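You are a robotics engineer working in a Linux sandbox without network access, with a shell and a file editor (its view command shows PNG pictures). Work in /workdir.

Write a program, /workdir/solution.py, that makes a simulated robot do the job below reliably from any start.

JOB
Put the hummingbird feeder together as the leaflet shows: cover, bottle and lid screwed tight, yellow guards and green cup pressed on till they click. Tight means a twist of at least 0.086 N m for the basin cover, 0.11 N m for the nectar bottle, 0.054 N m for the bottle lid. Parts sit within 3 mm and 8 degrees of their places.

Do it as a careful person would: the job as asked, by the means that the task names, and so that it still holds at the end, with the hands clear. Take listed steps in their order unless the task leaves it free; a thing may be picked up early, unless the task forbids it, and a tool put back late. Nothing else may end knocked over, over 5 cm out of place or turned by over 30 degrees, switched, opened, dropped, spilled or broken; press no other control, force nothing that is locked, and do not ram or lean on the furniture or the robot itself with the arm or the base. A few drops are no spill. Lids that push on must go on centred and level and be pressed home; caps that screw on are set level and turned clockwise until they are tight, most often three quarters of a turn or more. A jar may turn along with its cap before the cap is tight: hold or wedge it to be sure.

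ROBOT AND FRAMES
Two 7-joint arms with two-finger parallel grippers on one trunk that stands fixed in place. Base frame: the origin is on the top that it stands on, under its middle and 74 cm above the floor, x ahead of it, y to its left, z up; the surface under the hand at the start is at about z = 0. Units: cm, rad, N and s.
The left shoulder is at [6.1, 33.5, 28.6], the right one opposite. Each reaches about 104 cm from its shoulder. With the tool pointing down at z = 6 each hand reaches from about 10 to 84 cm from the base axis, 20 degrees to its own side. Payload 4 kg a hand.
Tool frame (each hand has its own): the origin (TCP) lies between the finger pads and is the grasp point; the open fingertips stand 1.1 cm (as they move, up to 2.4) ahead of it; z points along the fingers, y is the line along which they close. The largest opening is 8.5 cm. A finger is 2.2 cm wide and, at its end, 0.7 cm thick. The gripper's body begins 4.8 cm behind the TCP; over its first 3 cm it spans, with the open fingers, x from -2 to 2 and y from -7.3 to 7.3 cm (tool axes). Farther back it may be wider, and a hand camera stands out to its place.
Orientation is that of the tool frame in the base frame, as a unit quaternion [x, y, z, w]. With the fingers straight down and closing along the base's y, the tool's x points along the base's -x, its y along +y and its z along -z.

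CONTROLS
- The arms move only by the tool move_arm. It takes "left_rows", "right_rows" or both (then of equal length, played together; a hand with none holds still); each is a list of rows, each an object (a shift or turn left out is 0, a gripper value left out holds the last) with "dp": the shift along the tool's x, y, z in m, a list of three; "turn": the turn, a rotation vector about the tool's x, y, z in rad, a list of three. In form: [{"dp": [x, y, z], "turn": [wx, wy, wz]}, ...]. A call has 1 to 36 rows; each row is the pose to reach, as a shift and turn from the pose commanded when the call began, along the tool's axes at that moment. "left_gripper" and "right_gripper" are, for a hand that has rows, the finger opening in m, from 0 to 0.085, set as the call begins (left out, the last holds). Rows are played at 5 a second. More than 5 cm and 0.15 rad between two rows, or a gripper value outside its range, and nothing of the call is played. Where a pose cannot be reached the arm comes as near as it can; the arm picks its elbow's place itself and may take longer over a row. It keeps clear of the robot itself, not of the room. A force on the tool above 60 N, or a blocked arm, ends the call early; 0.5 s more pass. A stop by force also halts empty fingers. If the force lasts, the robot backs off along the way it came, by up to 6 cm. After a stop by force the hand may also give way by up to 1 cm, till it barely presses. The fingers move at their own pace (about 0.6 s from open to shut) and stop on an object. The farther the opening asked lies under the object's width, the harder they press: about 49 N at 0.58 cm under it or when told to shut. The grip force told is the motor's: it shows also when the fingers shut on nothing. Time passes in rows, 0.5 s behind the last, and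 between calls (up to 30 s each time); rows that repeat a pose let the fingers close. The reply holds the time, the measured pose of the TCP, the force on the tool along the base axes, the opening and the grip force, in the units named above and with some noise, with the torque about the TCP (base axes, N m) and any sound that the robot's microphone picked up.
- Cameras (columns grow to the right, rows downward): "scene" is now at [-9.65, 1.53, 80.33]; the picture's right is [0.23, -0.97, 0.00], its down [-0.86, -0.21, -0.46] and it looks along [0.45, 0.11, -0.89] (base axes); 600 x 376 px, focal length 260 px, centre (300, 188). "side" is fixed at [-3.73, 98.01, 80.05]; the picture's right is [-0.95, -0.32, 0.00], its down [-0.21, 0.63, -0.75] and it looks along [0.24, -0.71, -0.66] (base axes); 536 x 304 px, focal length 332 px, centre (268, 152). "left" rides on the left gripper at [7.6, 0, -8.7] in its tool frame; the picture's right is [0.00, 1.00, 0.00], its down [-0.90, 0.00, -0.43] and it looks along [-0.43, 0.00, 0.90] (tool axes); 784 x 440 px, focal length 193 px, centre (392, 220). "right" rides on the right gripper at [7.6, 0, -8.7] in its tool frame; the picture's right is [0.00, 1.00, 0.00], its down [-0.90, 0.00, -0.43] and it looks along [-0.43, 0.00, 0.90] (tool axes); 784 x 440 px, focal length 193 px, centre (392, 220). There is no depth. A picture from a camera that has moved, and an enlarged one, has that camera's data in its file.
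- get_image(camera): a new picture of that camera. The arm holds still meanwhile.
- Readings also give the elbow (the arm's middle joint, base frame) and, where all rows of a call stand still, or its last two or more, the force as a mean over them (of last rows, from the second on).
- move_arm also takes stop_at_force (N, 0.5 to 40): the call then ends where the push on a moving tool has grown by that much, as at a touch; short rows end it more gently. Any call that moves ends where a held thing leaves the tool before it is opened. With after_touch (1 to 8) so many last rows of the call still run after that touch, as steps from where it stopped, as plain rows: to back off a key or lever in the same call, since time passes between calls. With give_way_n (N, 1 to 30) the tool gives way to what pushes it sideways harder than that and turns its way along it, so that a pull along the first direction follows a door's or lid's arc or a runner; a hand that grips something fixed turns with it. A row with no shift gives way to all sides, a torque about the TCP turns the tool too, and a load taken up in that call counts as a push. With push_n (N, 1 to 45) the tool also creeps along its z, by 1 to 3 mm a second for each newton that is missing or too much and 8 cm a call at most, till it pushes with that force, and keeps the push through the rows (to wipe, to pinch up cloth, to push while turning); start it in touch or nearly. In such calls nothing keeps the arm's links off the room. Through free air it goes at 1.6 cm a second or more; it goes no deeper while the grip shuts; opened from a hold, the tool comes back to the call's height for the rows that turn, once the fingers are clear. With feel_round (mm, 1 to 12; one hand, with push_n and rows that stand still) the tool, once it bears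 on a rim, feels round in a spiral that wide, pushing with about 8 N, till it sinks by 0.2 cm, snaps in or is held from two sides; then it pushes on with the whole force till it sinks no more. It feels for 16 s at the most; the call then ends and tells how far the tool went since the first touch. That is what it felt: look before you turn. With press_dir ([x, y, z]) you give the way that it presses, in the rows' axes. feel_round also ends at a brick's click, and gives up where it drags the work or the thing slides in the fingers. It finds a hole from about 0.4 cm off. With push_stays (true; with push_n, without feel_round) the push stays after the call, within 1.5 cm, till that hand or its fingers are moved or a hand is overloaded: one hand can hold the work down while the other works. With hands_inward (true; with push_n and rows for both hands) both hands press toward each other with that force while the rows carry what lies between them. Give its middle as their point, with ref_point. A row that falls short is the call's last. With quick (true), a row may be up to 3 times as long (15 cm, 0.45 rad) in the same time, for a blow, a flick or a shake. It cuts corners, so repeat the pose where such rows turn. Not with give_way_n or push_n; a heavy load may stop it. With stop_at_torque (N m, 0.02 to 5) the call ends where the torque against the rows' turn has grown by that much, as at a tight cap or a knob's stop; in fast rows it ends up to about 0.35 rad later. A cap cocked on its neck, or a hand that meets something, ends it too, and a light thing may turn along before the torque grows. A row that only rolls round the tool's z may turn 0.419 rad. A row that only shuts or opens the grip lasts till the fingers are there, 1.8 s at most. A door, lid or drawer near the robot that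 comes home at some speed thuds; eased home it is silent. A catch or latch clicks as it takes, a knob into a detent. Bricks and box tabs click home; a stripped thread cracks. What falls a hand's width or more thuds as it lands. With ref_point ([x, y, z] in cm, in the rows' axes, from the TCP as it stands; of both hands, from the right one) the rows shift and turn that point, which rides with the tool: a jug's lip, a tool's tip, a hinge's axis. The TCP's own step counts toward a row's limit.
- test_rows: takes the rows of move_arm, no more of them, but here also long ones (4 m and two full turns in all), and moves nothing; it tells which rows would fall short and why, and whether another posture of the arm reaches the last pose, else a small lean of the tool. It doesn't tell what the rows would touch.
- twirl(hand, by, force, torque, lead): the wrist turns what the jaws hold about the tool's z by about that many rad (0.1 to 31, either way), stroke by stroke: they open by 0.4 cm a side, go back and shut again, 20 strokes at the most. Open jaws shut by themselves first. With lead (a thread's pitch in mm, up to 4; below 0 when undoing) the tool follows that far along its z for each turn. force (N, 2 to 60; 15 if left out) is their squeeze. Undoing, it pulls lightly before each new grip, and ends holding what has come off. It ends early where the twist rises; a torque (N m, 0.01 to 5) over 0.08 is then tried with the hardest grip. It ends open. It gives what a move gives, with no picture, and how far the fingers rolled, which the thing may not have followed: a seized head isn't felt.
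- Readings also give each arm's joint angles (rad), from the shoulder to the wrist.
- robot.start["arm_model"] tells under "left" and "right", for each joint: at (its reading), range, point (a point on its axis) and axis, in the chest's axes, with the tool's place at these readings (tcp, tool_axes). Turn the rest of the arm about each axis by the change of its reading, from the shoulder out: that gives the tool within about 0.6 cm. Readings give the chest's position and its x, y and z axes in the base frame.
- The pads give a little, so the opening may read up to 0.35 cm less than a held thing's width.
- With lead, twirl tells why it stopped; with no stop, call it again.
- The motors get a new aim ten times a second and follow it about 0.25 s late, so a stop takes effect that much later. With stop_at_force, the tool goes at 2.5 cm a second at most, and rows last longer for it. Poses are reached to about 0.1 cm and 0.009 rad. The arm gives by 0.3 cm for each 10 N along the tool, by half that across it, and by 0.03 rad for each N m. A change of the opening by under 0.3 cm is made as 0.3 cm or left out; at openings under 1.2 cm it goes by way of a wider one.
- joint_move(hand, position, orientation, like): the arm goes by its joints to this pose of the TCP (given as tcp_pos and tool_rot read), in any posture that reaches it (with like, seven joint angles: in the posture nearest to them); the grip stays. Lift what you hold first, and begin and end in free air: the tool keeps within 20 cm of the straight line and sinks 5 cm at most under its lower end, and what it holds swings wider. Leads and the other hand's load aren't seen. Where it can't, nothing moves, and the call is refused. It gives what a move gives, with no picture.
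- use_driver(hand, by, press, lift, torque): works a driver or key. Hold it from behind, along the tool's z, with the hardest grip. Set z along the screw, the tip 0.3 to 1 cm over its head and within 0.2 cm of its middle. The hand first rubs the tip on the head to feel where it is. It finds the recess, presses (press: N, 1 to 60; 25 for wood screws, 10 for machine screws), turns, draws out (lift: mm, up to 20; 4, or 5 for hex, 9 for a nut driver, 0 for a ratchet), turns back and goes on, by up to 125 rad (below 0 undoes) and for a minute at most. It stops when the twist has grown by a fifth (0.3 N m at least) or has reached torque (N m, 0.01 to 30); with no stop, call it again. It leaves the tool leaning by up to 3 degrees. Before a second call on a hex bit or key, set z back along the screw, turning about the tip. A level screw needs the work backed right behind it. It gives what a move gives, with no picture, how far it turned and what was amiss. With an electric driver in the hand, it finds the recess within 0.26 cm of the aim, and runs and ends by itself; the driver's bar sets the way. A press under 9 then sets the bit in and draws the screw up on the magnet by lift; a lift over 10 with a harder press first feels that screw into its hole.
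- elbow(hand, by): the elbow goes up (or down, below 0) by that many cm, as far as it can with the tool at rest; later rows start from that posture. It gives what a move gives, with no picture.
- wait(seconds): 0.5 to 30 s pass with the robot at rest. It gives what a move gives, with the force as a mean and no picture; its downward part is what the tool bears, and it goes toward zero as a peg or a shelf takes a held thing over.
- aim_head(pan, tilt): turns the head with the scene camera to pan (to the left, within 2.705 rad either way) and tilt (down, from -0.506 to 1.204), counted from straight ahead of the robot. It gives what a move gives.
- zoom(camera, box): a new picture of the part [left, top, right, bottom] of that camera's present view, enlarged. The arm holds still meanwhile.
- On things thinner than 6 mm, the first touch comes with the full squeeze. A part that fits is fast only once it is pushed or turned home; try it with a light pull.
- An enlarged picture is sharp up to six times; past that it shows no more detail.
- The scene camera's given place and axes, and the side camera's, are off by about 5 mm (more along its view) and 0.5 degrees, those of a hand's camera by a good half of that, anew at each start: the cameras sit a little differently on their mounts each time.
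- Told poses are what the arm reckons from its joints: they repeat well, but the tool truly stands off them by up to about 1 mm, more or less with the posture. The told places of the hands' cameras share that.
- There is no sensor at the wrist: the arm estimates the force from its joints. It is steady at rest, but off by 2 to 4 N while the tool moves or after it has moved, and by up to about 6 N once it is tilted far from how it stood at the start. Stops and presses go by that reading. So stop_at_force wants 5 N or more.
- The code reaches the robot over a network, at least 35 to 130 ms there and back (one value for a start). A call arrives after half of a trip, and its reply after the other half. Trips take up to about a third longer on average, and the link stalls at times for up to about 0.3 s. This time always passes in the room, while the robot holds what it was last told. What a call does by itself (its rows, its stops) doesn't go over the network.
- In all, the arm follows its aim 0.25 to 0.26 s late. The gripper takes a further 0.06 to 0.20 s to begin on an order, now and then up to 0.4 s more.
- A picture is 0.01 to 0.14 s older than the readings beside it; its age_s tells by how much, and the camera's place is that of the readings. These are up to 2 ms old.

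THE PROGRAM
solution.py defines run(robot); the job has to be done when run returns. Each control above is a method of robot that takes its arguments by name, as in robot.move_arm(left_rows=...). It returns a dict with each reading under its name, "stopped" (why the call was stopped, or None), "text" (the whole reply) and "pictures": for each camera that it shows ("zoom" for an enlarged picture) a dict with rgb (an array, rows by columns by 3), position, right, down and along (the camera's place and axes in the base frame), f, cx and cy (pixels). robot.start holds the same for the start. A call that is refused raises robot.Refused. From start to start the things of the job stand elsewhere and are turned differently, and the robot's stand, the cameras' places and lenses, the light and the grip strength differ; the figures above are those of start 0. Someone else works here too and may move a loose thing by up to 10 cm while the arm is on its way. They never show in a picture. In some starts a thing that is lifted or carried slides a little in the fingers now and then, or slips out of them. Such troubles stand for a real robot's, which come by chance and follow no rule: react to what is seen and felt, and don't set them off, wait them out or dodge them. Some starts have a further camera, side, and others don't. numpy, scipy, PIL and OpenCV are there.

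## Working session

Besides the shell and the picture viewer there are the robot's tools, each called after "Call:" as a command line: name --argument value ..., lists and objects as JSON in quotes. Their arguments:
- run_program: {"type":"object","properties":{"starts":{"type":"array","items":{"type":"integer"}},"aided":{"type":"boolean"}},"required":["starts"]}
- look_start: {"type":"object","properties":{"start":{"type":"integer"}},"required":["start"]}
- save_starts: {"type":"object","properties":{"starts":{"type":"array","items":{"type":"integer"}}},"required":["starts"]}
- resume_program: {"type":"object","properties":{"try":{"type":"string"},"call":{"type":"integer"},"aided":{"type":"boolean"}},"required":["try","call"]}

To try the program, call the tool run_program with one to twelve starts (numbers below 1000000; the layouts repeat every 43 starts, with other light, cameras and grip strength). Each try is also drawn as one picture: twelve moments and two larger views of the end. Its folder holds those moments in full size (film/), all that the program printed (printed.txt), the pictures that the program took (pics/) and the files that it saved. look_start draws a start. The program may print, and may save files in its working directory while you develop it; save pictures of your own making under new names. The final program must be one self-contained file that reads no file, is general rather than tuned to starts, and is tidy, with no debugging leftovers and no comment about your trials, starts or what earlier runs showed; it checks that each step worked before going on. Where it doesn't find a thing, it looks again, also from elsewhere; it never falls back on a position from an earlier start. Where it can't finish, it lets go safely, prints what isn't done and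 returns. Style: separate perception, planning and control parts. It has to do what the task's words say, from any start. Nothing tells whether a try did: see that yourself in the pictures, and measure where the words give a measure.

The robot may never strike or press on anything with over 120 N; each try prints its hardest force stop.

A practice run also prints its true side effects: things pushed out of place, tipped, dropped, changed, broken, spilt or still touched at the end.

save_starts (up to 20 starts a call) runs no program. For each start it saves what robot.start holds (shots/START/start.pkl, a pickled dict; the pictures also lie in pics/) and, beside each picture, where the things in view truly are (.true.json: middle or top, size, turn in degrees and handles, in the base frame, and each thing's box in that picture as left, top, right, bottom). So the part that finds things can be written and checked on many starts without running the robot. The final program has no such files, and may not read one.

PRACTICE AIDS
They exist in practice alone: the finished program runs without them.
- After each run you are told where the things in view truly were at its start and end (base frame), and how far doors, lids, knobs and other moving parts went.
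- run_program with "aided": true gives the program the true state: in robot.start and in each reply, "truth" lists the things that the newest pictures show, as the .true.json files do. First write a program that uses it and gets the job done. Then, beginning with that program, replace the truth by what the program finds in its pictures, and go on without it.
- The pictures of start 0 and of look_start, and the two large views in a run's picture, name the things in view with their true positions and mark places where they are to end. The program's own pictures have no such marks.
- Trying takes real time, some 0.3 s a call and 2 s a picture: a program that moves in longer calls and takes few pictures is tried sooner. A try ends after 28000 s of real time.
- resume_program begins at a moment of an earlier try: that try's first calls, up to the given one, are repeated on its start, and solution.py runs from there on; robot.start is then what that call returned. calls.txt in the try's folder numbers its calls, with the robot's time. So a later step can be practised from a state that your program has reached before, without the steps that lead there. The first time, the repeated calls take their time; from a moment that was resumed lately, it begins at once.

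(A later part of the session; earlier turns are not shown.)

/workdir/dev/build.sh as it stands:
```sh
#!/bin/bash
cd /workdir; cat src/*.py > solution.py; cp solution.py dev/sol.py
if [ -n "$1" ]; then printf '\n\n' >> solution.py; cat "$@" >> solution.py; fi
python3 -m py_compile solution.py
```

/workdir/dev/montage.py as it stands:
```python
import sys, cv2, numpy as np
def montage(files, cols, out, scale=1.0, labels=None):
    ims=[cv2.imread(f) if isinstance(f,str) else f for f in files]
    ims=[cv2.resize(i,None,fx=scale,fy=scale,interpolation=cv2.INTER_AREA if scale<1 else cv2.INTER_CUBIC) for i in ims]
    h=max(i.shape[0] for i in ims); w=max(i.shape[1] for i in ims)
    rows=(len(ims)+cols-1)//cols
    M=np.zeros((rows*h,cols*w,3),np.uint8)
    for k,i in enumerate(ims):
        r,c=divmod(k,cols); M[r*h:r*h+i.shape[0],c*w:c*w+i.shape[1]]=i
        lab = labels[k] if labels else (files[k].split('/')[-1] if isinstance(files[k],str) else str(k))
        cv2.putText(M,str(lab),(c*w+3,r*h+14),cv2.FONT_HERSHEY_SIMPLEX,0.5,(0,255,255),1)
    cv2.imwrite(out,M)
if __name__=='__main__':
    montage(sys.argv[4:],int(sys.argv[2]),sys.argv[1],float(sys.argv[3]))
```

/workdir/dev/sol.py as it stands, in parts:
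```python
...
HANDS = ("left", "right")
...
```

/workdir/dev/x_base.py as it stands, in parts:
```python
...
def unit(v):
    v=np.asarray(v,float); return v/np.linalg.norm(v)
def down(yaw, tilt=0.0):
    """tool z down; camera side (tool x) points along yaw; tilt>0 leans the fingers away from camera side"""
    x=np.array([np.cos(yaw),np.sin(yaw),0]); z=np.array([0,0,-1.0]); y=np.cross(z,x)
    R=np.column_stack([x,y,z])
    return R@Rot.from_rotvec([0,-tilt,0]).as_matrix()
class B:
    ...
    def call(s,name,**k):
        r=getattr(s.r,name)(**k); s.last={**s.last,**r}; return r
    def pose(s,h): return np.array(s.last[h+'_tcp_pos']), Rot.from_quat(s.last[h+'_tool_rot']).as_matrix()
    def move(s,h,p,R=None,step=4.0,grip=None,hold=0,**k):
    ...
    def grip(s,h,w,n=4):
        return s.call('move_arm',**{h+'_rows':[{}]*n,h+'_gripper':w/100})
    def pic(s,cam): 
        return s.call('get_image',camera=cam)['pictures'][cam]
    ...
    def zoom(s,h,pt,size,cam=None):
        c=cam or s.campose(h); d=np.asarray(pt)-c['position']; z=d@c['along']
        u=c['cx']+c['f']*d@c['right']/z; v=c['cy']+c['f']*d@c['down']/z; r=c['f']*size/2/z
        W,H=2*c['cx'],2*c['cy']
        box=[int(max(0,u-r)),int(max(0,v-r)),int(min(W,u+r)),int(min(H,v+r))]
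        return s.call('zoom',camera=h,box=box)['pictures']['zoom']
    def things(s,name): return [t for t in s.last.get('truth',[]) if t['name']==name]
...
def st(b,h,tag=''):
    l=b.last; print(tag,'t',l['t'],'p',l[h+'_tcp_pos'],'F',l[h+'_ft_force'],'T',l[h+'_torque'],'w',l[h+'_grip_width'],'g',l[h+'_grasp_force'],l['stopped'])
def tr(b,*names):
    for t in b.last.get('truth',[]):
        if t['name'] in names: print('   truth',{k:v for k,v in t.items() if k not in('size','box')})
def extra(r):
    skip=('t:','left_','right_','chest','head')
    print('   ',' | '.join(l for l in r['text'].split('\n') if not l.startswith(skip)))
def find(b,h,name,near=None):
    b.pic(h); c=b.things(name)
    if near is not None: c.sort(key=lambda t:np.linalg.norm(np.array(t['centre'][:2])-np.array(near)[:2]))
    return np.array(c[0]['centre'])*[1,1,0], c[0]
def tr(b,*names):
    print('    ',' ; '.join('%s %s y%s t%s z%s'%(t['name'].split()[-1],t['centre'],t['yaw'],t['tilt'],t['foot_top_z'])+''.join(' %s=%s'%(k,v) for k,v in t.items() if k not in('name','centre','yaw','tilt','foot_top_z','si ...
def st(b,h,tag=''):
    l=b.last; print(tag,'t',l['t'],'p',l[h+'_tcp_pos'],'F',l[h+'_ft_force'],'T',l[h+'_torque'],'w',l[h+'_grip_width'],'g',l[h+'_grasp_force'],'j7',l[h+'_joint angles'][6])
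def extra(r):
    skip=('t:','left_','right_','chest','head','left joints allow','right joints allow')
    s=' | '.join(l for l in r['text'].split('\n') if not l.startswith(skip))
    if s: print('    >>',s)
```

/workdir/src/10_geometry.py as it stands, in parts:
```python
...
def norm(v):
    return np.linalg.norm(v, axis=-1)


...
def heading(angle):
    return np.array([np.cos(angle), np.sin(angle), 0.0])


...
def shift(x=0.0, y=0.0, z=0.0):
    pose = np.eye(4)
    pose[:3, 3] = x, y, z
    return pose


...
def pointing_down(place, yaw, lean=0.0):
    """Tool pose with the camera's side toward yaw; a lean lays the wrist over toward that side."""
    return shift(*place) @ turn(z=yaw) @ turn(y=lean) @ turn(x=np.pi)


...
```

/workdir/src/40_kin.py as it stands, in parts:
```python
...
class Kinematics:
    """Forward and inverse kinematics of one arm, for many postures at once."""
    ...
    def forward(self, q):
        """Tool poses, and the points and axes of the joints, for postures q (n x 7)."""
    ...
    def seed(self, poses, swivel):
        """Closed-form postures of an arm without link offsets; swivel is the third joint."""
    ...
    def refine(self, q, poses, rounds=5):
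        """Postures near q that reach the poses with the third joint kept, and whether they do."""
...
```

View /workdir/view/m.png

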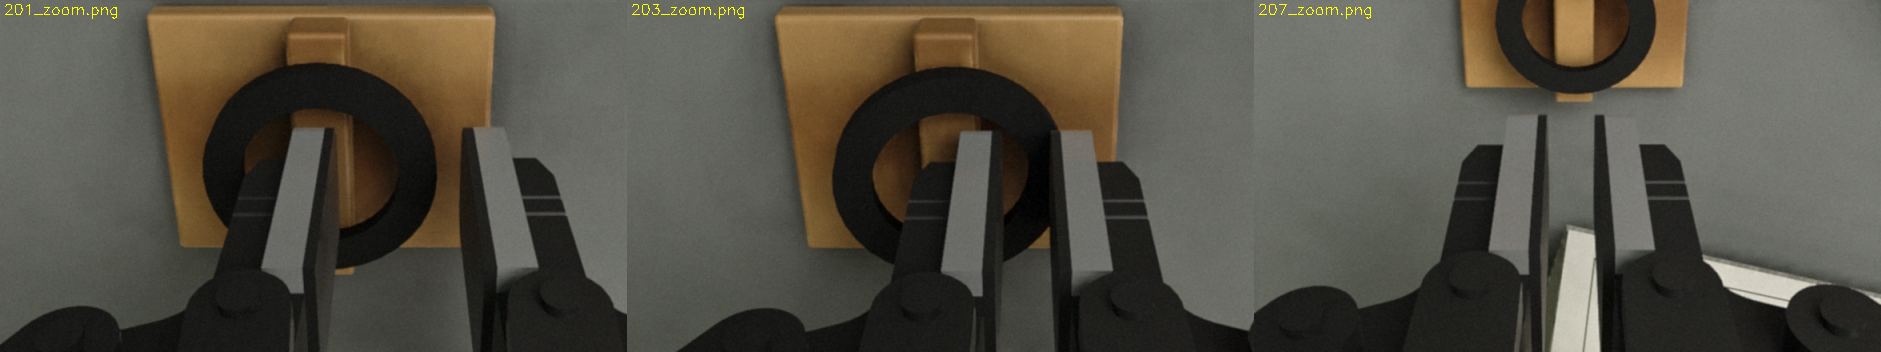

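```bash
cd /workdir
cat >> dev/x_base.py <<'EOF'
def settle(b,h,P,R,tol=0.03):
    b.move(h,P,R,step=1)
    for i in range(10):
        p,R1=b.pose(h); e=R1.T@(P-p); w=Rot.from_matrix(R1.T@R).as_rotvec()
        if np.hypot(*(e[:2]+np.cross(w,[0,0,2])[:2]))<tol and abs(e[2])<0.08: return i
        b.call('move_arm',**{h+'_rows':[{'dp':list((0.5*e+0.25*(1-j/4)*np.array([np.cos(j*2.1+i),np.sin(j*2.1+i),0]))/100),'turn':list(w/2)} for j in range(5)]})
    return 99
EOF
cat > dev/e_seal.py <<'EOF'
def run(robot):
    b=B(robot); h='left'; o='right'
    C=np.array([32.855,18.241,0]); RC=down(np.radians(225)); dz=1.93
    for dx,dy in ((0.07,0),(0,0.07),(-0.07,0),(0,-0.07),(0.1,0),(0,0.1),(-0.1,0),(0,-0.1)):
        n=settle(b,h,C+RC@[dx,dy,0]+[0,0,5.75+dz],RC); print('trial',dx,dy,'settled in',n)
        tip=b.pose(h)[0][2]-2.25
        r=b.call('move_arm',left_rows=[{'dp':[0,0,(tip-4.1)/100*k/8]} for k in range(1,9)],stop_at_force=5); st(b,h,'down'); extra(r); b.pic(h); tr(b,'seal ring','basin cover')
        if b.things('seal ring')[0]['centre'][2]>5.1:
            r=b.call('move_arm',left_rows=[{}]*3,push_n=6,feel_round=2); st(b,h,'feel'); extra(r);  b.pic(h); tr(b,'seal ring','basin cover')
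        p=b.pose(h)[0]
        if b.things('seal ring')[0]['centre'][2]<5.25: C=p*[1,1,0]
        b.move(h,p+[0,0,2.5],RC,step=0.25); st(b,h,'up'); b.pic(h); tr(b,'seal ring'); t=b.things('seal ring')[0]
        if t['centre'][2]<6.2: print('lost'); return
        dz=b.pose(h)[0][2]-t['centre'][2]+0.2
EOF
cat dev/x_base.py dev/e_seal.py > solution.py
```

```text
(no output)
```

Call:
resume_program --try "018_start0" --call 166 --aided true

```text
start 0: the program ran to its end; ended at 285 s after 7 calls; force stops 0; side effects: feeder seal is still touched; picture: runs/029_start0/film.png
truly, at the start (base frame, cm): feeder basin middle [32.6, 19.2, 1.7], turned -111.0 degrees; perch ring middle [36.8, 41.0, 0.5], turned 106.0 degrees; port flower middle [51.0, -4.2, 0.4], turned 167.0 degrees; port flower middle [26.0, -25.6, 0.4], turned -123.0 degrees; port flower middle [52.5, -13.0, 0.4], turned -135.0 degrees; port flower middle [27.4, 2.6, 0.4], turned 2.0 degrees; seal ring middle [43.2, 3.5, 1.5], turned -79.0 degrees; basin cover middle [30.6, 60.6, 1.5], turned 168.0 degrees; bee guard middle [36.5, 8.0, 0.7], turned 98.0 degrees; bee guard middle [22.5, 6.1, 0.7], turned -76.0 degrees; bee guard middle [27.3, 7.9, 0.7], turned 96.0 degrees; nectar bottle middle [46.4, -31.1, 2.6], turned 13.0 degrees; bottle lid middle [39.9, -7.5, 1.2], turned -120.0 degrees; ant moat middle [24.1, -17.0, 2.4], turned 40.0 degrees; drying block middle [43.2, 3.5, 0.7], turned -79.0 degrees; leaflet middle [61.6, 25.0, 13.3], turned -94.0 degrees
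truly, at the end (base frame, cm): feeder basin middle [32.3, 18.4, 1.7], turned -91.0 degrees; perch ring middle [32.3, 18.4, 2.1], turned 127.0 degrees; port flower middle [36.6, 18.4, 4.2], turned 168.0 degrees; port flower middle [26.0, -25.6, 0.4], turned -123.0 degrees; port flower middle [52.5, -13.0, 0.4], turned -135.0 degrees; port flower middle [27.9, 18.4, 4.2], turned -7.0 degrees; seal ring middle [32.3, 18.4, 5.7], turned -54.0 degrees; basin cover middle [32.3, 18.4, 4.0], turned -180.0 degrees; bee guard middle [36.5, 8.0, 0.7], turned 98.0 degrees; bee guard middle [22.5, 6.1, 0.7], turned -76.0 degrees; bee guard middle [27.9, 18.4, 5.3], turned 107.0 degrees; nectar bottle middle [46.4, -31.1, 2.6], turned 13.0 degrees; bottle lid middle [39.9, -7.5, 1.2], turned -120.0 degrees; ant moat middle [24.1, -17.0, 2.4], turned 40.0 degrees; drying block middle [43.2, 3.5, 0.7], turned -79.0 degrees; leaflet middle [61.6, 25.0, 13.3], turned -94.0 degrees
trial 0.07 0 settled in 0
down t 265.9 p [32.83, 18.18, 6.73] F [-1.0, -1.2, 1.5] T [0.07, -0.24, -0.09] w 3.15 g 1.1 j7 1.148
    >> stopped in row 8 (left hand): the force on the tool changed by as much as was asked; the commanded pose now lies on the row's line, as far along as the tool got
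     ring [32.9, 18.2, 5.6] y-46.0 t3 z[5.3, 5.9] ; cover [32.7, 18.3, 4.0] y179.0 t0 z[2.6, 5.5]
feel t 283.4 p [32.4, 18.07, 6.02] F [0.8, -5.6, 6.8] T [0.19, -0.16, -0.14] w 3.96 g 48.6 j7 1.121
    >> the left tool went since the first touch: [-0.5, -0.09, -0.47]
     ring [32.4, 18.1, 5.1] y-47.0 t9 z[4.6, 5.6] ; cover [32.5, 18.0, 4.0] y-179.0 t0 z[2.6, 5.5]
STOP stopped in row 6 (left hand): the held thing left the tool; the commanded pose is now the measured one
up t 284.9 p [32.28, 18.36, 7.05] F [-0.6, -0.8, -1.0] T [0.06, -0.03, -0.12] w 3.13 g 0.8 j7 1.152
     ring [32.3, 18.4, 5.7] y-54.0 t0 z[5.5, 5.9]
lost
```

```bash
cd /workdir && cat > dev/e_seal.py <<'EOF'
DX,DY,Z=0,0.08,5.55
def run(robot):
    b=B(robot); h='left'; o='right'
    C=np.array([32.855,18.241,0]); RC=down(np.radians(225)); dz=1.93
    n=settle(b,h,C+RC@[DX,DY,0]+[0,0,Z+dz],RC,0.02); print('trial',DX,DY,'settled in',n); b.zoom(h,C+[0,0,5.5],6)
    b.grip(h,3.7); b.zoom(h,C+[0,0,5.5],6); b.pic(h); tr(b,'seal ring'); st(b,h)
    b.grip(h,4.0); b.zoom(h,C+[0,0,5.5],6); b.pic(h); tr(b,'seal ring'); st(b,h)
    b.grip(h,4.5); b.pic(h); tr(b,'seal ring')
EOF
cat dev/x_base.py dev/e_seal.py > solution.py
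```

```text
(no output)
```

Call:
resume_program --try "018_start0" --call 166 --aided true

```text
start 0: the program ran to its end; ended at 285 s after 20 calls; force stops 0; side effects: none; picture: runs/030_start0/film.png
truly, at the start (base frame, cm): feeder basin middle [32.6, 19.2, 1.7], turned -111.0 degrees; perch ring middle [36.8, 41.0, 0.5], turned 106.0 degrees; port flower middle [51.0, -4.2, 0.4], turned 167.0 degrees; port flower middle [26.0, -25.6, 0.4], turned -123.0 degrees; port flower middle [52.5, -13.0, 0.4], turned -135.0 degrees; port flower middle [27.4, 2.6, 0.4], turned 2.0 degrees; seal ring middle [43.2, 3.5, 1.5], turned -79.0 degrees; basin cover middle [30.6, 60.6, 1.5], turned 168.0 degrees; bee guard middle [36.5, 8.0, 0.7], turned 98.0 degrees; bee guard middle [22.5, 6.1, 0.7], turned -76.0 degrees; bee guard middle [27.3, 7.9, 0.7], turned 96.0 degrees; nectar bottle middle [46.4, -31.1, 2.6], turned 13.0 degrees; bottle lid middle [39.9, -7.5, 1.2], turned -120.0 degrees; ant moat middle [24.1, -17.0, 2.4], turned 40.0 degrees; drying block middle [43.2, 3.5, 0.7], turned -79.0 degrees; leaflet middle [61.6, 25.0, 13.3], turned -94.0 degrees
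truly, at the end (base frame, cm): feeder basin middle [32.9, 18.2, 1.7], turned -93.0 degrees; perch ring middle [32.9, 18.1, 2.1], turned 125.0 degrees; port flower middle [37.3, 18.1, 4.2], turned 167.0 degrees; port flower middle [26.0, -25.6, 0.4], turned -123.0 degrees; port flower middle [52.5, -13.0, 0.4], turned -135.0 degrees; port flower middle [28.4, 18.2, 4.2], turned -5.0 degrees; seal ring middle [32.7, 18.4, 5.1], turned -51.0 degrees; basin cover middle [32.9, 18.2, 4.0], turned 180.0 degrees; bee guard middle [36.5, 8.0, 0.7], turned 98.0 degrees; bee guard middle [22.5, 6.1, 0.7], turned -76.0 degrees; bee guard middle [28.5, 18.2, 5.3], turned 106.0 degrees; nectar bottle middle [46.4, -31.1, 2.6], turned 13.0 degrees; bottle lid middle [39.9, -7.5, 1.2], turned -120.0 degrees; ant moat middle [24.1, -17.0, 2.4], turned 40.0 degrees; drying block middle [43.2, 3.5, 0.7], turned -79.0 degrees; leaflet middle [61.6, 25.0, 13.3], turned -94.0 degrees
trial 0 0.08 settled in 99
     ring [32.7, 18.4, 5.1] y-51.0 t36 z[3.6, 6.6]
 t 281.4 p [32.82, 18.33, 7.52] F [-1.3, -0.5, 0.1] T [-0.02, -0.21, -0.06] w 3.73 g 0.1 j7 1.164
     ring [32.7, 18.4, 5.1] y-51.0 t36 z[3.6, 6.6]
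 t 282.9 p [32.82, 18.33, 7.52] F [-1.2, -0.9, 0.2] T [0.03, -0.2, -0.06] w 4.05 g 0.1 j7 1.164
     ring [32.7, 18.4, 5.1] y-51.0 t36 z[3.6, 6.6]
```

```bash
cd /workdir && sed -i "s/^DX,DY,Z=.*/DX,DY,Z=0.1,0,5.55/" solution.py
```

```text
(no output)
```

Call:
resume_program --try "018_start0" --call 166 --aided true

```text
start 0: the program ran to its end; ended at 277 s after 15 calls; force stops 0; side effects: none; picture: runs/031_start0/film.png
truly, at the start (base frame, cm): feeder basin middle [32.6, 19.2, 1.7], turned -111.0 degrees; perch ring middle [36.8, 41.0, 0.5], turned 106.0 degrees; port flower middle [51.0, -4.2, 0.4], turned 167.0 degrees; port flower middle [26.0, -25.6, 0.4], turned -123.0 degrees; port flower middle [52.5, -13.0, 0.4], turned -135.0 degrees; port flower middle [27.4, 2.6, 0.4], turned 2.0 degrees; seal ring middle [43.2, 3.5, 1.5], turned -79.0 degrees; basin cover middle [30.6, 60.6, 1.5], turned 168.0 degrees; bee guard middle [36.5, 8.0, 0.7], turned 98.0 degrees; bee guard middle [22.5, 6.1, 0.7], turned -76.0 degrees; bee guard middle [27.3, 7.9, 0.7], turned 96.0 degrees; nectar bottle middle [46.4, -31.1, 2.6], turned 13.0 degrees; bottle lid middle [39.9, -7.5, 1.2], turned -120.0 degrees; ant moat middle [24.1, -17.0, 2.4], turned 40.0 degrees; drying block middle [43.2, 3.5, 0.7], turned -79.0 degrees; leaflet middle [61.6, 25.0, 13.3], turned -94.0 degrees
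truly, at the end (base frame, cm): feeder basin middle [32.9, 18.2, 1.7], turned -93.0 degrees; perch ring middle [32.9, 18.1, 2.1], turned 125.0 degrees; port flower middle [37.3, 18.1, 4.2], turned 167.0 degrees; port flower middle [26.0, -25.6, 0.4], turned -123.0 degrees; port flower middle [52.5, -13.0, 0.4], turned -135.0 degrees; port flower middle [28.4, 18.2, 4.2], turned -5.0 degrees; seal ring middle [32.8, 18.2, 5.0], turned -45.0 degrees; basin cover middle [32.9, 18.2, 4.0], turned 180.0 degrees; bee guard middle [36.5, 8.0, 0.7], turned 98.0 degrees; bee guard middle [22.5, 6.1, 0.7], turned -76.0 degrees; bee guard middle [28.5, 18.2, 5.3], turned 106.0 degrees; nectar bottle middle [46.4, -31.1, 2.6], turned 13.0 degrees; bottle lid middle [39.9, -7.5, 1.2], turned -120.0 degrees; ant moat middle [24.1, -17.0, 2.4], turned 40.0 degrees; drying block middle [43.2, 3.5, 0.7], turned -79.0 degrees; leaflet middle [61.6, 25.0, 13.3], turned -94.0 degrees
trial 0.1 0 settled in 5
     ring [32.8, 18.1, 5.5] y-45.0 t3 z[5.2, 5.8]
 t 273.9 p [32.78, 18.17, 7.55] F [0.2, -0.4, 0.6] T [-0.01, 0.2, -0.05] w 3.96 g 13.7 j7 1.171
     ring [32.8, 18.2, 5.0] y-45.0 t15 z[4.2, 5.8]
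 t 275.4 p [32.75, 18.18, 7.47] F [0.3, -0.6, 0.1] T [0.02, 0.2, 0.01] w 4.0 g 0.0 j7 1.168
     ring [32.8, 18.2, 5.0] y-45.0 t15 z[4.2, 5.8]
```

```bash
cd /workdir && python3 dev/montage.py view/m.png 3 0.8 $(ls runs/030_start0/pics/*zoom.png | tail -3) $(ls runs/031_start0/pics/*zoom.png | tail -3)
```

```text
(no output)
```

View /workdir/view/m.png

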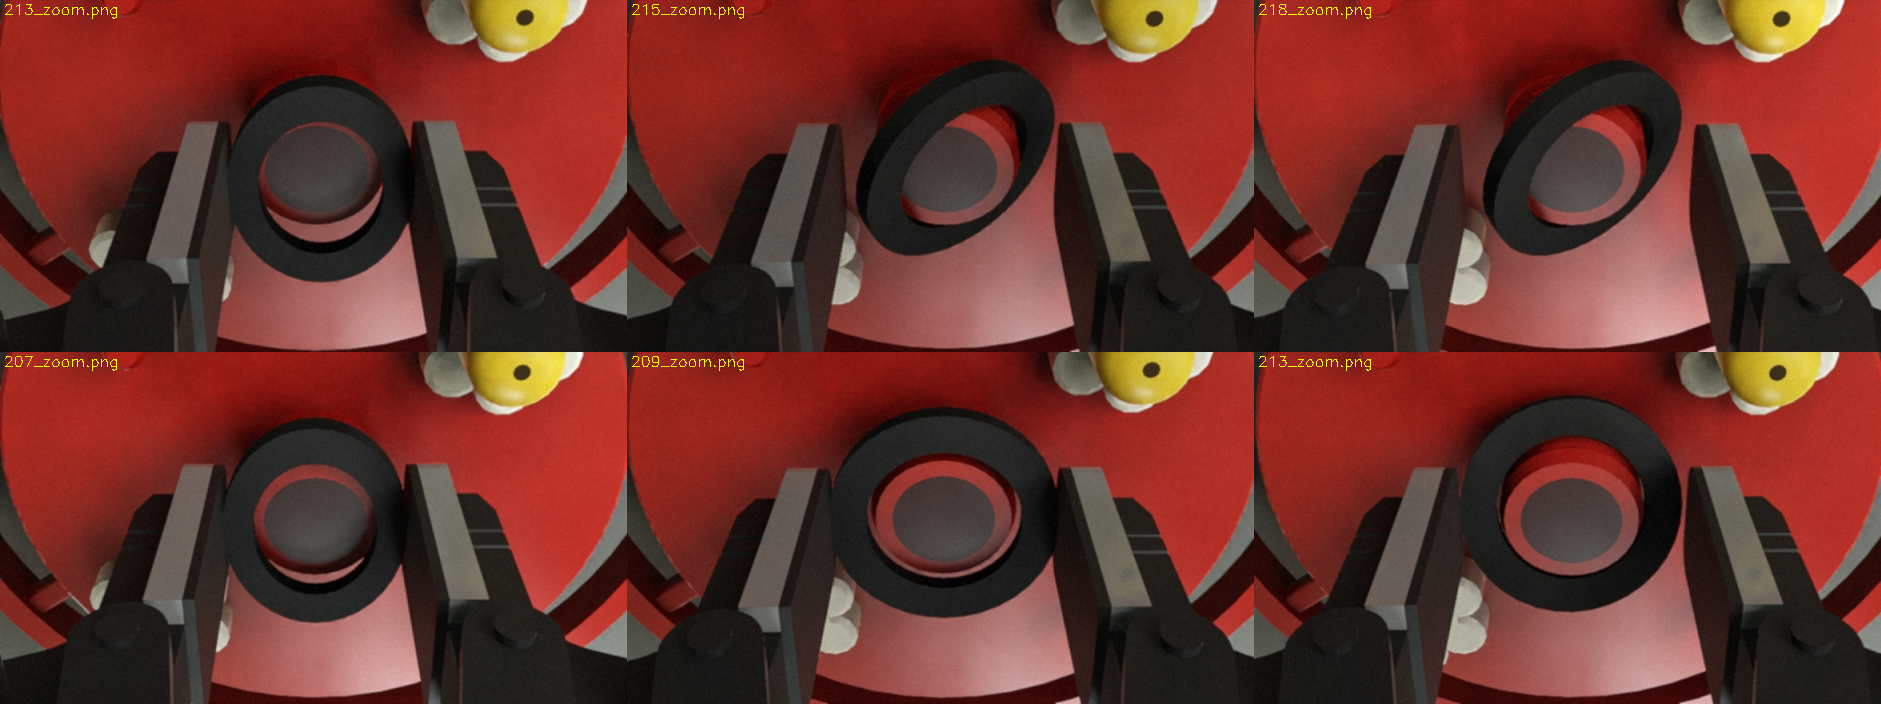

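```bash
cd /workdir && wc -l runs/030_start0/calls.txt runs/031_start0/calls.txt; cat > dev/e_seal.py <<'EOF'
def run(robot):
    b=B(robot); h='left'; o='right'
    C=np.array([32.855,18.241,0]); RC=down(np.radians(225))
    b.move(h,C+[0,0,9.3],RC); b.grip(h,3.2); b.move(h,C+[0,0,8.9],RC)
    r=b.move(h,C+[0,0,6.4],RC,step=0.2,stop_at_force=5); st(b,h,'down'); b.zoom(h,C+[0,0,5.5],6); b.pic(h); tr(b,'seal ring','basin cover')
    if r['stopped']:
        r=b.call('move_arm',left_rows=[{}]*3,push_n=10,feel_round=3); st(b,h,'feel'); extra(r); b.zoom(h,C+[0,0,5.5],6); b.pic(h); tr(b,'seal ring','basin cover')
    b.move(h,C+[0,0,9.3],RC); b.zoom(h,C+[0,0,5.5],6); b.pic(h); tr(b,'seal ring')
EOF
cat dev/x_base.py dev/e_seal.py > solution.py
```

```text
 186 runs/030_start0/calls.txt
 181 runs/031_start0/calls.txt
 367 total
```

Call:
resume_program --try "030_start0" --call 186 --aided true

```text
start 0: the program ran to its end; ended at 298 s after 12 calls; force stops 0; side effects: none; picture: runs/032_start0/film.png
truly, at the start (base frame, cm): feeder basin middle [32.6, 19.2, 1.7], turned -111.0 degrees; perch ring middle [36.8, 41.0, 0.5], turned 106.0 degrees; port flower middle [51.0, -4.2, 0.4], turned 167.0 degrees; port flower middle [26.0, -25.6, 0.4], turned -123.0 degrees; port flower middle [52.5, -13.0, 0.4], turned -135.0 degrees; port flower middle [27.4, 2.6, 0.4], turned 2.0 degrees; seal ring middle [43.2, 3.5, 1.5], turned -79.0 degrees; basin cover middle [30.6, 60.6, 1.5], turned 168.0 degrees; bee guard middle [36.5, 8.0, 0.7], turned 98.0 degrees; bee guard middle [22.5, 6.1, 0.7], turned -76.0 degrees; bee guard middle [27.3, 7.9, 0.7], turned 96.0 degrees; nectar bottle middle [46.4, -31.1, 2.6], turned 13.0 degrees; bottle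 lid middle [39.9, -7.5, 1.2], turned -120.0 degrees; ant moat middle [24.1, -17.0, 2.4], turned 40.0 degrees; drying block middle [43.2, 3.5, 0.7], turned -79.0 degrees; leaflet middle [61.6, 25.0, 13.3], turned -94.0 degrees
truly, at the end (base frame, cm): feeder basin middle [33.2, 18.0, 1.7], turned -94.0 degrees; perch ring middle [33.2, 17.9, 2.1], turned 124.0 degrees; port flower middle [37.5, 17.9, 4.2], turned 167.0 degrees; port flower middle [26.0, -25.6, 0.4], turned -123.0 degrees; port flower middle [52.5, -13.0, 0.4], turned -135.0 degrees; port flower middle [28.8, 18.0, 4.2], turned -6.0 degrees; seal ring middle [31.9, 19.1, 5.7], turned -135.0 degrees; basin cover middle [33.2, 18.0, 4.0], turned 179.0 degrees; bee guard middle [36.5, 8.0, 0.7], turned 98.0 degrees; bee guard middle [22.5, 6.1, 0.7], turned -76.0 degrees; bee guard middle [28.8, 18.1, 5.3], turned 105.0 degrees; nectar bottle middle [46.4, -31.1, 2.6], turned 13.0 degrees; bottle lid middle [39.9, -7.5, 1.2], turned -120.0 degrees; ant moat middle [24.1, -17.0, 2.4], turned 40.0 degrees; drying block middle [43.2, 3.5, 0.7], turned -79.0 degrees; leaflet middle [61.6, 25.0, 13.3], turned -94.0 degrees
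down t 291.4 p [32.89, 18.3, 6.84] F [-0.5, -1.4, 2.6] T [0.21, 0.1, 0.06] w 3.24 g 0.3 j7 1.143
     ring [32.7, 18.4, 5.1] y-51.0 t36 z[3.6, 6.6] ; cover [32.9, 18.2, 4.0] y180.0 t0 z[2.6, 5.5]
feel t 297.1 p [32.75, 17.98, 6.1] F [-0.3, -1.1, 2.5] T [0.09, -0.15, 0.04] w 3.24 g 0.5 j7 1.122
    >> the left tool went since the first touch: [-0.17, -0.31, -0.69] | stopped in row 3 (left hand): it sank and bears again, or is held from two sides; the commanded pose is now the measured one
     ring [31.9, 19.1, 5.7] y-135.0 t90 z[3.3, 8.2] ; cover [33.2, 17.9, 4.0] y179.0 t0 z[2.6, 5.5]
     ring [31.9, 19.1, 5.7] y-135.0 t90 z[3.3, 8.2]
```

Call:
resume_program --try "031_start0" --call 181 --aided true

```text
start 0: the program ran to its end; ended at 288 s after 12 calls; force stops 0; side effects: none; picture: runs/033_start0/film.png
truly, at the start (base frame, cm): feeder basin middle [32.6, 19.2, 1.7], turned -111.0 degrees; perch ring middle [36.8, 41.0, 0.5], turned 106.0 degrees; port flower middle [51.0, -4.2, 0.4], turned 167.0 degrees; port flower middle [26.0, -25.6, 0.4], turned -123.0 degrees; port flower middle [52.5, -13.0, 0.4], turned -135.0 degrees; port flower middle [27.4, 2.6, 0.4], turned 2.0 degrees; seal ring middle [43.2, 3.5, 1.5], turned -79.0 degrees; basin cover middle [30.6, 60.6, 1.5], turned 168.0 degrees; bee guard middle [36.5, 8.0, 0.7], turned 98.0 degrees; bee guard middle [22.5, 6.1, 0.7], turned -76.0 degrees; bee guard middle [27.3, 7.9, 0.7], turned 96.0 degrees; nectar bottle middle [46.4, -31.1, 2.6], turned 13.0 degrees; bottle lid middle [39.9, -7.5, 1.2], turned -120.0 degrees; ant moat middle [24.1, -17.0, 2.4], turned 40.0 degrees; drying block middle [43.2, 3.5, 0.7], turned -79.0 degrees; leaflet middle [61.6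, 25.0, 13.3], turned -94.0 degrees
truly, at the end (base frame, cm): feeder basin middle [32.8, 18.2, 1.7], turned -93.0 degrees; perch ring middle [32.9, 18.1, 2.1], turned 125.0 degrees; port flower middle [37.3, 18.1, 4.2], turned 167.0 degrees; port flower middle [26.0, -25.6, 0.4], turned -123.0 degrees; port flower middle [52.5, -13.0, 0.4], turned -135.0 degrees; port flower middle [28.4, 18.2, 4.2], turned -5.0 degrees; seal ring middle [32.9, 18.2, 4.0], turned -46.0 degrees; basin cover middle [32.8, 18.2, 4.0], turned 180.0 degrees; bee guard middle [36.5, 8.0, 0.7], turned 98.0 degrees; bee guard middle [22.5, 6.1, 0.7], turned -76.0 degrees; bee guard middle [28.4, 18.2, 5.3], turned 106.0 degrees; nectar bottle middle [46.4, -31.1, 2.6], turned 13.0 degrees; bottle lid middle [39.9, -7.5, 1.2], turned -120.0 degrees; ant moat middle [24.1, -17.0, 2.4], turned 40.0 degrees; drying block middle [43.2, 3.5, 0.7], turned -79.0 degrees; leaflet middle [61.6, 25.0, 13.3], turned -94.0 degrees
down t 282.7 p [32.93, 18.21, 7.68] F [-0.1, -0.8, 1.4] T [0.17, -0.06, 0.1] w 3.2 g 0.2 j7 1.175
     ring [32.8, 18.2, 5.0] y-44.0 t15 z[4.2, 5.7] ; cover [32.8, 18.2, 4.0] y180.0 t0 z[2.6, 5.5]
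feel t 286.6 p [32.88, 18.27, 6.46] F [-0.2, -1.0, 1.6] T [0.1, 0.02, 0.06] w 3.2 g 0.1 j7 1.133
    >> the left tool went since the first touch: [-0.06, 0.04, -1.14] | stopped in row 3 (left hand): it sank and bears again, or is held from two sides; the commanded pose is now the measured one
     ring [32.9, 18.2, 4.0] y-46.0 t0 z[3.8, 4.2] ; cover [32.8, 18.2, 4.0] y180.0 t0 z[2.6, 5.5]
     ring [32.9, 18.2, 4.0] y-46.0 t0 z[3.8, 4.2]
```

```bash
cd /workdir && cat > dev/e_seal.py <<'EOF'
DX,DY,Z=0,0.09,5.75
def run(robot):
    b=B(robot); h='left'; o='right'
    C=np.array([32.855,18.241,0]); RC=down(np.radians(225)); dz=1.93
    n=settle(b,h,C+RC@[DX,DY,0]+[0,0,Z+dz],RC,0.03); print('trial',DX,DY,'settled in',n); b.zoom(h,C+[0,0,5.5],6)
    b.call('move_arm',left_rows=[{'dp':[0,0,0.002]},{'dp':[0,0,0.004]}]); b.pic(h); tr(b,'seal ring'); st(b,h,'touch')
    b.call('move_arm',left_rows=[{'dp':[0,0,0.0007*k]} for k in range(1,5)],left_gripper=0.0345); b.pic(h); tr(b,'seal ring'); st(b,h,'ease')
    r=b.call('move_arm',left_rows=[{}]*3,push_n=8,feel_round=2); st(b,h,'feel'); extra(r); b.zoom(h,C+[0,0,5.5],6); b.pic(h); tr(b,'seal ring','basin cover')
    b.grip(h,4.5); b.pic(h); tr(b,'seal ring')
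EOF
cat dev/x_base.py dev/e_seal.py > solution.py
```

```text
(no output)
```

Call:
resume_program --try "018_start0" --call 166 --aided true

```text
start 0: the program ran to its end; ended at 289 s after 12 calls; force stops 0; side effects: none; picture: runs/034_start0/film.png
truly, at the start (base frame, cm): feeder basin middle [32.6, 19.2, 1.7], turned -111.0 degrees; perch ring middle [36.8, 41.0, 0.5], turned 106.0 degrees; port flower middle [51.0, -4.2, 0.4], turned 167.0 degrees; port flower middle [26.0, -25.6, 0.4], turned -123.0 degrees; port flower middle [52.5, -13.0, 0.4], turned -135.0 degrees; port flower middle [27.4, 2.6, 0.4], turned 2.0 degrees; seal ring middle [43.2, 3.5, 1.5], turned -79.0 degrees; basin cover middle [30.6, 60.6, 1.5], turned 168.0 degrees; bee guard middle [36.5, 8.0, 0.7], turned 98.0 degrees; bee guard middle [22.5, 6.1, 0.7], turned -76.0 degrees; bee guard middle [27.3, 7.9, 0.7], turned 96.0 degrees; nectar bottle middle [46.4, -31.1, 2.6], turned 13.0 degrees; bottle lid middle [39.9, -7.5, 1.2], turned -120.0 degrees; ant moat middle [24.1, -17.0, 2.4], turned 40.0 degrees; drying block middle [43.2, 3.5, 0.7], turned -79.0 degrees; leaflet middle [61.6, 25.0, 13.3], turned -94.0 degrees
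truly, at the end (base frame, cm): feeder basin middle [32.8, 18.0, 1.7], turned -92.0 degrees; perch ring middle [32.9, 18.0, 2.1], turned 126.0 degrees; port flower middle [37.2, 17.9, 4.2], turned 167.0 degrees; port flower middle [26.0, -25.6, 0.4], turned -123.0 degrees; port flower middle [52.5, -13.0, 0.4], turned -135.0 degrees; port flower middle [28.5, 18.1, 4.2], turned -6.0 degrees; seal ring middle [32.8, 18.1, 4.0], turned -48.0 degrees; basin cover middle [32.8, 18.0, 4.0], turned 179.0 degrees; bee guard middle [36.5, 8.0, 0.7], turned 98.0 degrees; bee guard middle [22.5, 6.1, 0.7], turned -76.0 degrees; bee guard middle [28.4, 18.1, 5.3], turned 106.0 degrees; nectar bottle middle [46.4, -31.1, 2.6], turned 13.0 degrees; bottle lid middle [39.9, -7.5, 1.2], turned -120.0 degrees; ant moat middle [24.1, -17.0, 2.4], turned 40.0 degrees; drying block middle [43.2, 3.5, 0.7], turned -79.0 degrees; leaflet middle [61.6, 25.0, 13.3], turned -94.0 degrees
trial 0 0.09 settled in 1
     ring [32.8, 18.3, 5.6] y-46.0 t2 z[5.4, 5.9]
touch t 266.5 p [32.8, 18.33, 7.32] F [-1.1, -0.7, 2.5] T [0.03, -0.12, 0.07] w 3.13 g 1.1 j7 1.171
     ring [32.8, 18.2, 5.3] y-47.0 t5 z[5.0, 5.7]
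ease t 268.4 p [32.84, 18.29, 6.94] F [0.0, -1.4, 1.4] T [0.1, 0.04, 0.11] w 4.0 g 30.6 j7 1.159
feel t 286.3 p [32.84, 18.06, 6.0] F [1.3, 2.5, 7.8] T [-0.07, 0.0, 0.01] w 4.0 g 30.3 j7 1.121
    >> the left tool went since the first touch: [0.0, -0.22, 0.01]
     ring [32.9, 18.0, 4.4] y-47.0 t5 z[4.0, 4.8] ; cover [32.8, 18.0, 4.0] y179.0 t0 z[2.6, 5.5]
     ring [32.8, 18.1, 4.0] y-48.0 t0 z[3.8, 4.2]
```

```bash
cd /workdir && sed -i "s/^DX,DY,Z=.*/DX,DY,Z=-0.1,-0.06,5.75/" solution.py
```

```text
(no output)
```

Call:
resume_program --try "018_start0" --call 166 --aided true

```text
start 0: the program ran to its end; ended at 273 s after 11 calls; force stops 0; side effects: none; picture: runs/035_start0/film.png
truly, at the start (base frame, cm): feeder basin middle [32.6, 19.2, 1.7], turned -111.0 degrees; perch ring middle [36.8, 41.0, 0.5], turned 106.0 degrees; port flower middle [51.0, -4.2, 0.4], turned 167.0 degrees; port flower middle [26.0, -25.6, 0.4], turned -123.0 degrees; port flower middle [52.5, -13.0, 0.4], turned -135.0 degrees; port flower middle [27.4, 2.6, 0.4], turned 2.0 degrees; seal ring middle [43.2, 3.5, 1.5], turned -79.0 degrees; basin cover middle [30.6, 60.6, 1.5], turned 168.0 degrees; bee guard middle [36.5, 8.0, 0.7], turned 98.0 degrees; bee guard middle [22.5, 6.1, 0.7], turned -76.0 degrees; bee guard middle [27.3, 7.9, 0.7], turned 96.0 degrees; nectar bottle middle [46.4, -31.1, 2.6], turned 13.0 degrees; bottle lid middle [39.9, -7.5, 1.2], turned -120.0 degrees; ant moat middle [24.1, -17.0, 2.4], turned 40.0 degrees; drying block middle [43.2, 3.5, 0.7], turned -79.0 degrees; leaflet middle [61.6, 25.0, 13.3], turned -94.0 degrees
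truly, at the end (base frame, cm): feeder basin middle [32.9, 18.2, 1.7], turned -93.0 degrees; perch ring middle [32.9, 18.1, 2.1], turned 125.0 degrees; port flower middle [37.3, 18.1, 4.2], turned 167.0 degrees; port flower middle [26.0, -25.6, 0.4], turned -123.0 degrees; port flower middle [52.5, -13.0, 0.4], turned -135.0 degrees; port flower middle [28.5, 18.2, 4.2], turned -5.0 degrees; seal ring middle [32.9, 18.2, 4.0], turned -41.0 degrees; basin cover middle [32.9, 18.2, 4.0], turned 179.0 degrees; bee guard middle [36.5, 8.0, 0.7], turned 98.0 degrees; bee guard middle [22.5, 6.1, 0.7], turned -76.0 degrees; bee guard middle [28.5, 18.2, 5.3], turned 106.0 degrees; nectar bottle middle [46.4, -31.1, 2.6], turned 13.0 degrees; bottle lid middle [39.9, -7.5, 1.2], turned -120.0 degrees; ant moat middle [24.1, -17.0, 2.4], turned 40.0 degrees; drying block middle [43.2, 3.5, 0.7], turned -79.0 degrees; leaflet middle [61.6, 25.0, 13.3], turned -94.0 degrees
trial -0.1 -0.06 settled in 0
     ring [33.0, 18.2, 5.6] y-44.0 t2 z[5.3, 5.9]
touch t 264.9 p [33.03, 18.24, 7.31] F [-0.2, -1.2, 2.5] T [-0.04, -0.04, 0.0] w 3.15 g 1.8 j7 1.171
     ring [33.0, 18.2, 5.4] y-42.0 t7 z[4.9, 5.9]
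ease t 266.9 p [33.0, 18.25, 7.02] F [-0.9, -2.0, 3.2] T [0.09, -0.02, -0.06] w 4.0 g 30.3 j7 1.164
feel t 270.7 p [32.94, 18.29, 6.04] F [-0.8, -0.5, 2.0] T [0.01, -0.19, 0.06] w 4.0 g 30.7 j7 1.129
    >> the left tool went since the first touch: [-0.05, 0.04, -0.94] | stopped in row 3 (left hand): it sank and bears again, or is held from two sides; the commanded pose is now the measured one
     ring [32.9, 18.2, 4.4] y-42.0 t9 z[3.8, 5.0] ; cover [32.9, 18.2, 4.0] y179.0 t0 z[2.6, 5.5]
     ring [32.9, 18.2, 4.0] y-41.0 t0 z[3.8, 4.2]
```

```bash
cd /workdir
cat > dev/e_top.py <<'EOF'
def run(robot):
    b=B(robot); s=robot.start; chest=shift(*s['chest position']); K={h:Kinematics(s['arm_model'][h],chest) for h in HANDS}
    def jq(h,q):
        T=K[h].forward(q)[0][0]
        return b.call('joint_move',hand=h,position=list(T[:3,3]),orientation=list(Rotation.from_matrix(T[:3,:3]).as_quat()),like=list(q))
    def jt(h,T,sw=0.):
        q,ok=K[h].refine(K[h].seed(T[None],sw),T[None]); assert ok[0]; print('q',q[0].round(2)); jq(h,q[0])
    def mv(h,T,**k): return b.move(h,T[:3,3],T[:3,:3],**k)
    h='left'; b.move(h,b.pose(h)[0]+[0,0,14]); jq(h,K[h].signs*np.array([0.3,0.1,0,0.55,0,1.9,0]))
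    h='right'; a=np.radians(27.5); A=heading(a); b.grip(h,7)
    c,t=find(b,h,'nectar bottle'); G=pointing_down(c+3.5*A+[0,0,2.6],a,0.52)
    jt(h,G@shift(z=-12)); c,t=find(b,h,'nectar bottle'); G=pointing_down(c+3.5*A+[0,0,2.6],a,0.52); b.zoom(h,c+[0,0,2.6],18)
    mv(h,G,step=2); b.grip(h,4.6,5); st(b,h,'bottle'); mv(h,shift(z=14)@G)
    S=pointing_down([46,-20,9.75],0.35,0.52-np.pi/2); jt(h,shift(z=8)@S); b.pic(h); tr(b,'nectar bottle'); b.zoom(h,S[:3,3]+[0,0,4],18)
    mv(h,shift(z=1)@S); mv(h,shift(z=-1)@S,step=0.2,stop_at_force=5); st(b,h,'stand'); b.grip(h,7); mv(h,S@shift(z=-9)); b.pic(h); tr(b,'nectar bottle'); b.zoom(h,S[:3,3]+[0,0,-4],18)
    mv(h,shift(z=8)@S@shift(z=-9)); c,t=find(b,h,'nectar bottle'); jt(h,pointing_down(c+[0,0,22],3.3)); c,t=find(b,h,'nectar bottle'); b.zoom(h,c+[0,0,7],16)
    b.move(h,c+[0,0,16]); b.zoom(h,c+[0,0,7],16); b.move(h,c+[0,0,12.0],step=1.5); b.grip(h,4.6,5); st(b,h,'top'); b.move(h,c+[0,0,22]); c2,t=find(b,h,'nectar bottle'); e=c2-b.pose(h)[0]*[1,1,0]; print(e)
    C=np.array([32.9,18.2,0]); b.move(h,C-e+[0,0,22]); b.zoom(h,C+[0,0,9],14);  b.move(h,C-e+[0,0,18]); b.zoom(h,C+[0,0,9],14); c2,t=find(b,h,'nectar bottle'); tr(b,'nectar bottle','basin cover')
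    b.move(h,b.pose(h)[0]+(C-c2)-[0,0,2.5],step=0.2,stop_at_force=5); st(b,h,'down'); b.pic(h); tr(b,'nectar bottle','basin cover')
    print(b.last["right joints allow a turn about the tool's z of"],b.last['right_joint angles'])
EOF
dev/build.sh dev/x_base.py dev/e_top.py; python3 - <<'EOF'
s=open('/workdir/solution.py').read().replace("    v=np.asarray(v,float); return v/np.linalg.norm(v)","    v=np.asarray(v,float); return v/np.linalg.norm(v,axis=-1,keepdims=True)")
open('/workdir/solution.py','w').write(s)
EOF
sed -i 's|return v/np.linalg.norm(v)$|return v/np.linalg.norm(v,axis=-1,keepdims=True)|' dev/x_base.py; wc -l runs/035_start0/calls.txt
```

```text
177 runs/035_start0/calls.txt
```

Call:
resume_program --try "035_start0" --call 177 --aided true

```text
start 0: the program crashed; ended at 296 s after 11 calls; force stops 0; side effects: feeder bottle is still touched; picture: runs/036_start0/film.png
truly, at the start (base frame, cm): feeder basin middle [32.6, 19.2, 1.7], turned -111.0 degrees; perch ring middle [36.8, 41.0, 0.5], turned 106.0 degrees; port flower middle [51.0, -4.2, 0.4], turned 167.0 degrees; port flower middle [26.0, -25.6, 0.4], turned -123.0 degrees; port flower middle [52.5, -13.0, 0.4], turned -135.0 degrees; port flower middle [27.4, 2.6, 0.4], turned 2.0 degrees; seal ring middle [43.2, 3.5, 1.5], turned -79.0 degrees; basin cover middle [30.6, 60.6, 1.5], turned 168.0 degrees; bee guard middle [36.5, 8.0, 0.7], turned 98.0 degrees; bee guard middle [22.5, 6.1, 0.7], turned -76.0 degrees; bee guard middle [27.3, 7.9, 0.7], turned 96.0 degrees; nectar bottle middle [46.4, -31.1, 2.6], turned 13.0 degrees; bottle lid middle [39.9, -7.5, 1.2], turned -120.0 degrees; ant moat middle [24.1, -17.0, 2.4], turned 40.0 degrees; drying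 block middle [43.2, 3.5, 0.7], turned -79.0 degrees; leaflet middle [61.6, 25.0, 13.3], turned -94.0 degrees
truly, at the end (base frame, cm): feeder basin middle [32.9, 18.2, 1.7], turned -93.0 degrees; perch ring middle [32.9, 18.1, 2.1], turned 125.0 degrees; port flower middle [37.3, 18.1, 4.2], turned 167.0 degrees; port flower middle [26.0, -25.6, 0.4], turned -123.0 degrees; port flower middle [52.5, -13.0, 0.4], turned -135.0 degrees; port flower middle [28.5, 18.2, 4.2], turned -5.0 degrees; seal ring middle [32.9, 18.2, 4.0], turned -41.0 degrees; basin cover middle [32.9, 18.2, 4.0], turned 179.0 degrees; bee guard middle [36.5, 8.0, 0.7], turned 98.0 degrees; bee guard middle [13.8, -28.9, 0.7], turned -139.0 degrees; bee guard middle [22.5, 6.1, 0.7], turned -76.0 degrees; bee guard middle [28.5, 18.2, 5.3], turned 106.0 degrees; nectar bottle middle [46.4, -31.0, 16.7], turned -42.0 degrees; bottle lid middle [39.9, -7.5, 1.2], turned -120.0 degrees; ant moat middle [24.1, -17.0, 2.4], turned 40.0 degrees; drying block middle [43.2, 3.5, 0.7], turned -79.0 degrees
q [0.21 0.98 0.   0.99 0.13 1.67 0.25]
bottle t 294.8 p [49.44, -29.48, 2.56] F [1.2, 1.2, 1.9] T [-0.06, 0.17, 0.13] w 5.15 g 29.4 j7 0.229
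q [ 0.24  0.59  0.    2.81  0.1  -1.32  0.03]
Traceback (most recent call last):
  File "solution.py", line 269, in run
    S=pointing_down([46,-20,9.75],0.35,0.52-np.pi/2); jt(h,shift(z=8)@S); b.pic(h); tr(b,'nectar bottle'); b.zoom(h,S[:3,3]+[0,0,4],18)
                                                      ~~^^^^^^^^^^^^^^^^
  File "solution.py", line 262, in jt
    q,ok=K[h].refine(K[h].seed(T[None],sw),T[None]); assert ok[0]; print('q',q[0].round(2)); jq(h,q[0])
                                                                                             ~~^^^^^^^^
  File "solution.py", line 260, in jq
    return b.call('joint_move',hand=h,position=list(T[:3,3]),orientation=list(Rotation.from_matrix(T[:3,:3]).as_quat()),like=list(q))
           ~~~~~~^^^^^^^^^^^^^^^^^^^^^^^^^^^^^^^^^^^^^^^^^^^^^^^^^^^^^^^^^^^^^^^^^^^^^^^^^^^^^^^^^^^^^^^^^^^^^^^^^^^^^^^^^^^^^^^^^^^^
  File "solution.py", line 187, in call
    r=getattr(s.r,name)(**k); s.last={**s.last,**r}; return r
Refused: it found no way there; nothing moved
```

```bash
cd /workdir && tail -3 runs/036_start0/calls.txt; python3 - <<'EOF'
L=open('dev/e_top.py').read().split('\n')
i=[k for k,l in enumerate(L) if l.startswith("    h='left'")][0]
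L[i:i+5]=["    h='right'"]
s='\n'.join(L).replace('[46,-20,9.75],0.35','[55,-5,9.75],0.52')
open('dev/e_top.py','w').write(s)
EOF
dev/build.sh dev/x_base.py dev/e_top.py; sed -n 8,11p dev/e_top.py
```

```text
185 293.0 s move_arm
186 294.8 s move_arm
187 296.1 s move_arm
    def mv(h,T,**k): return b.move(h,T[:3,3],T[:3,:3],**k)
    h='right'
    S=pointing_down([55,-5,9.75],0.52,0.52-np.pi/2); jt(h,shift(z=8)@S); b.pic(h); tr(b,'nectar bottle'); b.zoom(h,S[:3,3]+[0,0,4],18)
    mv(h,shift(z=1)@S); mv(h,shift(z=-1)@S,step=0.2,stop_at_force=5); st(b,h,'stand'); b.grip(h,7); mv(h,S@shift(z=-9)); b.pic(h); tr(b,'nectar bottle'); b.zoom(h,S[:3,3]+[0,0,-4],18)
```

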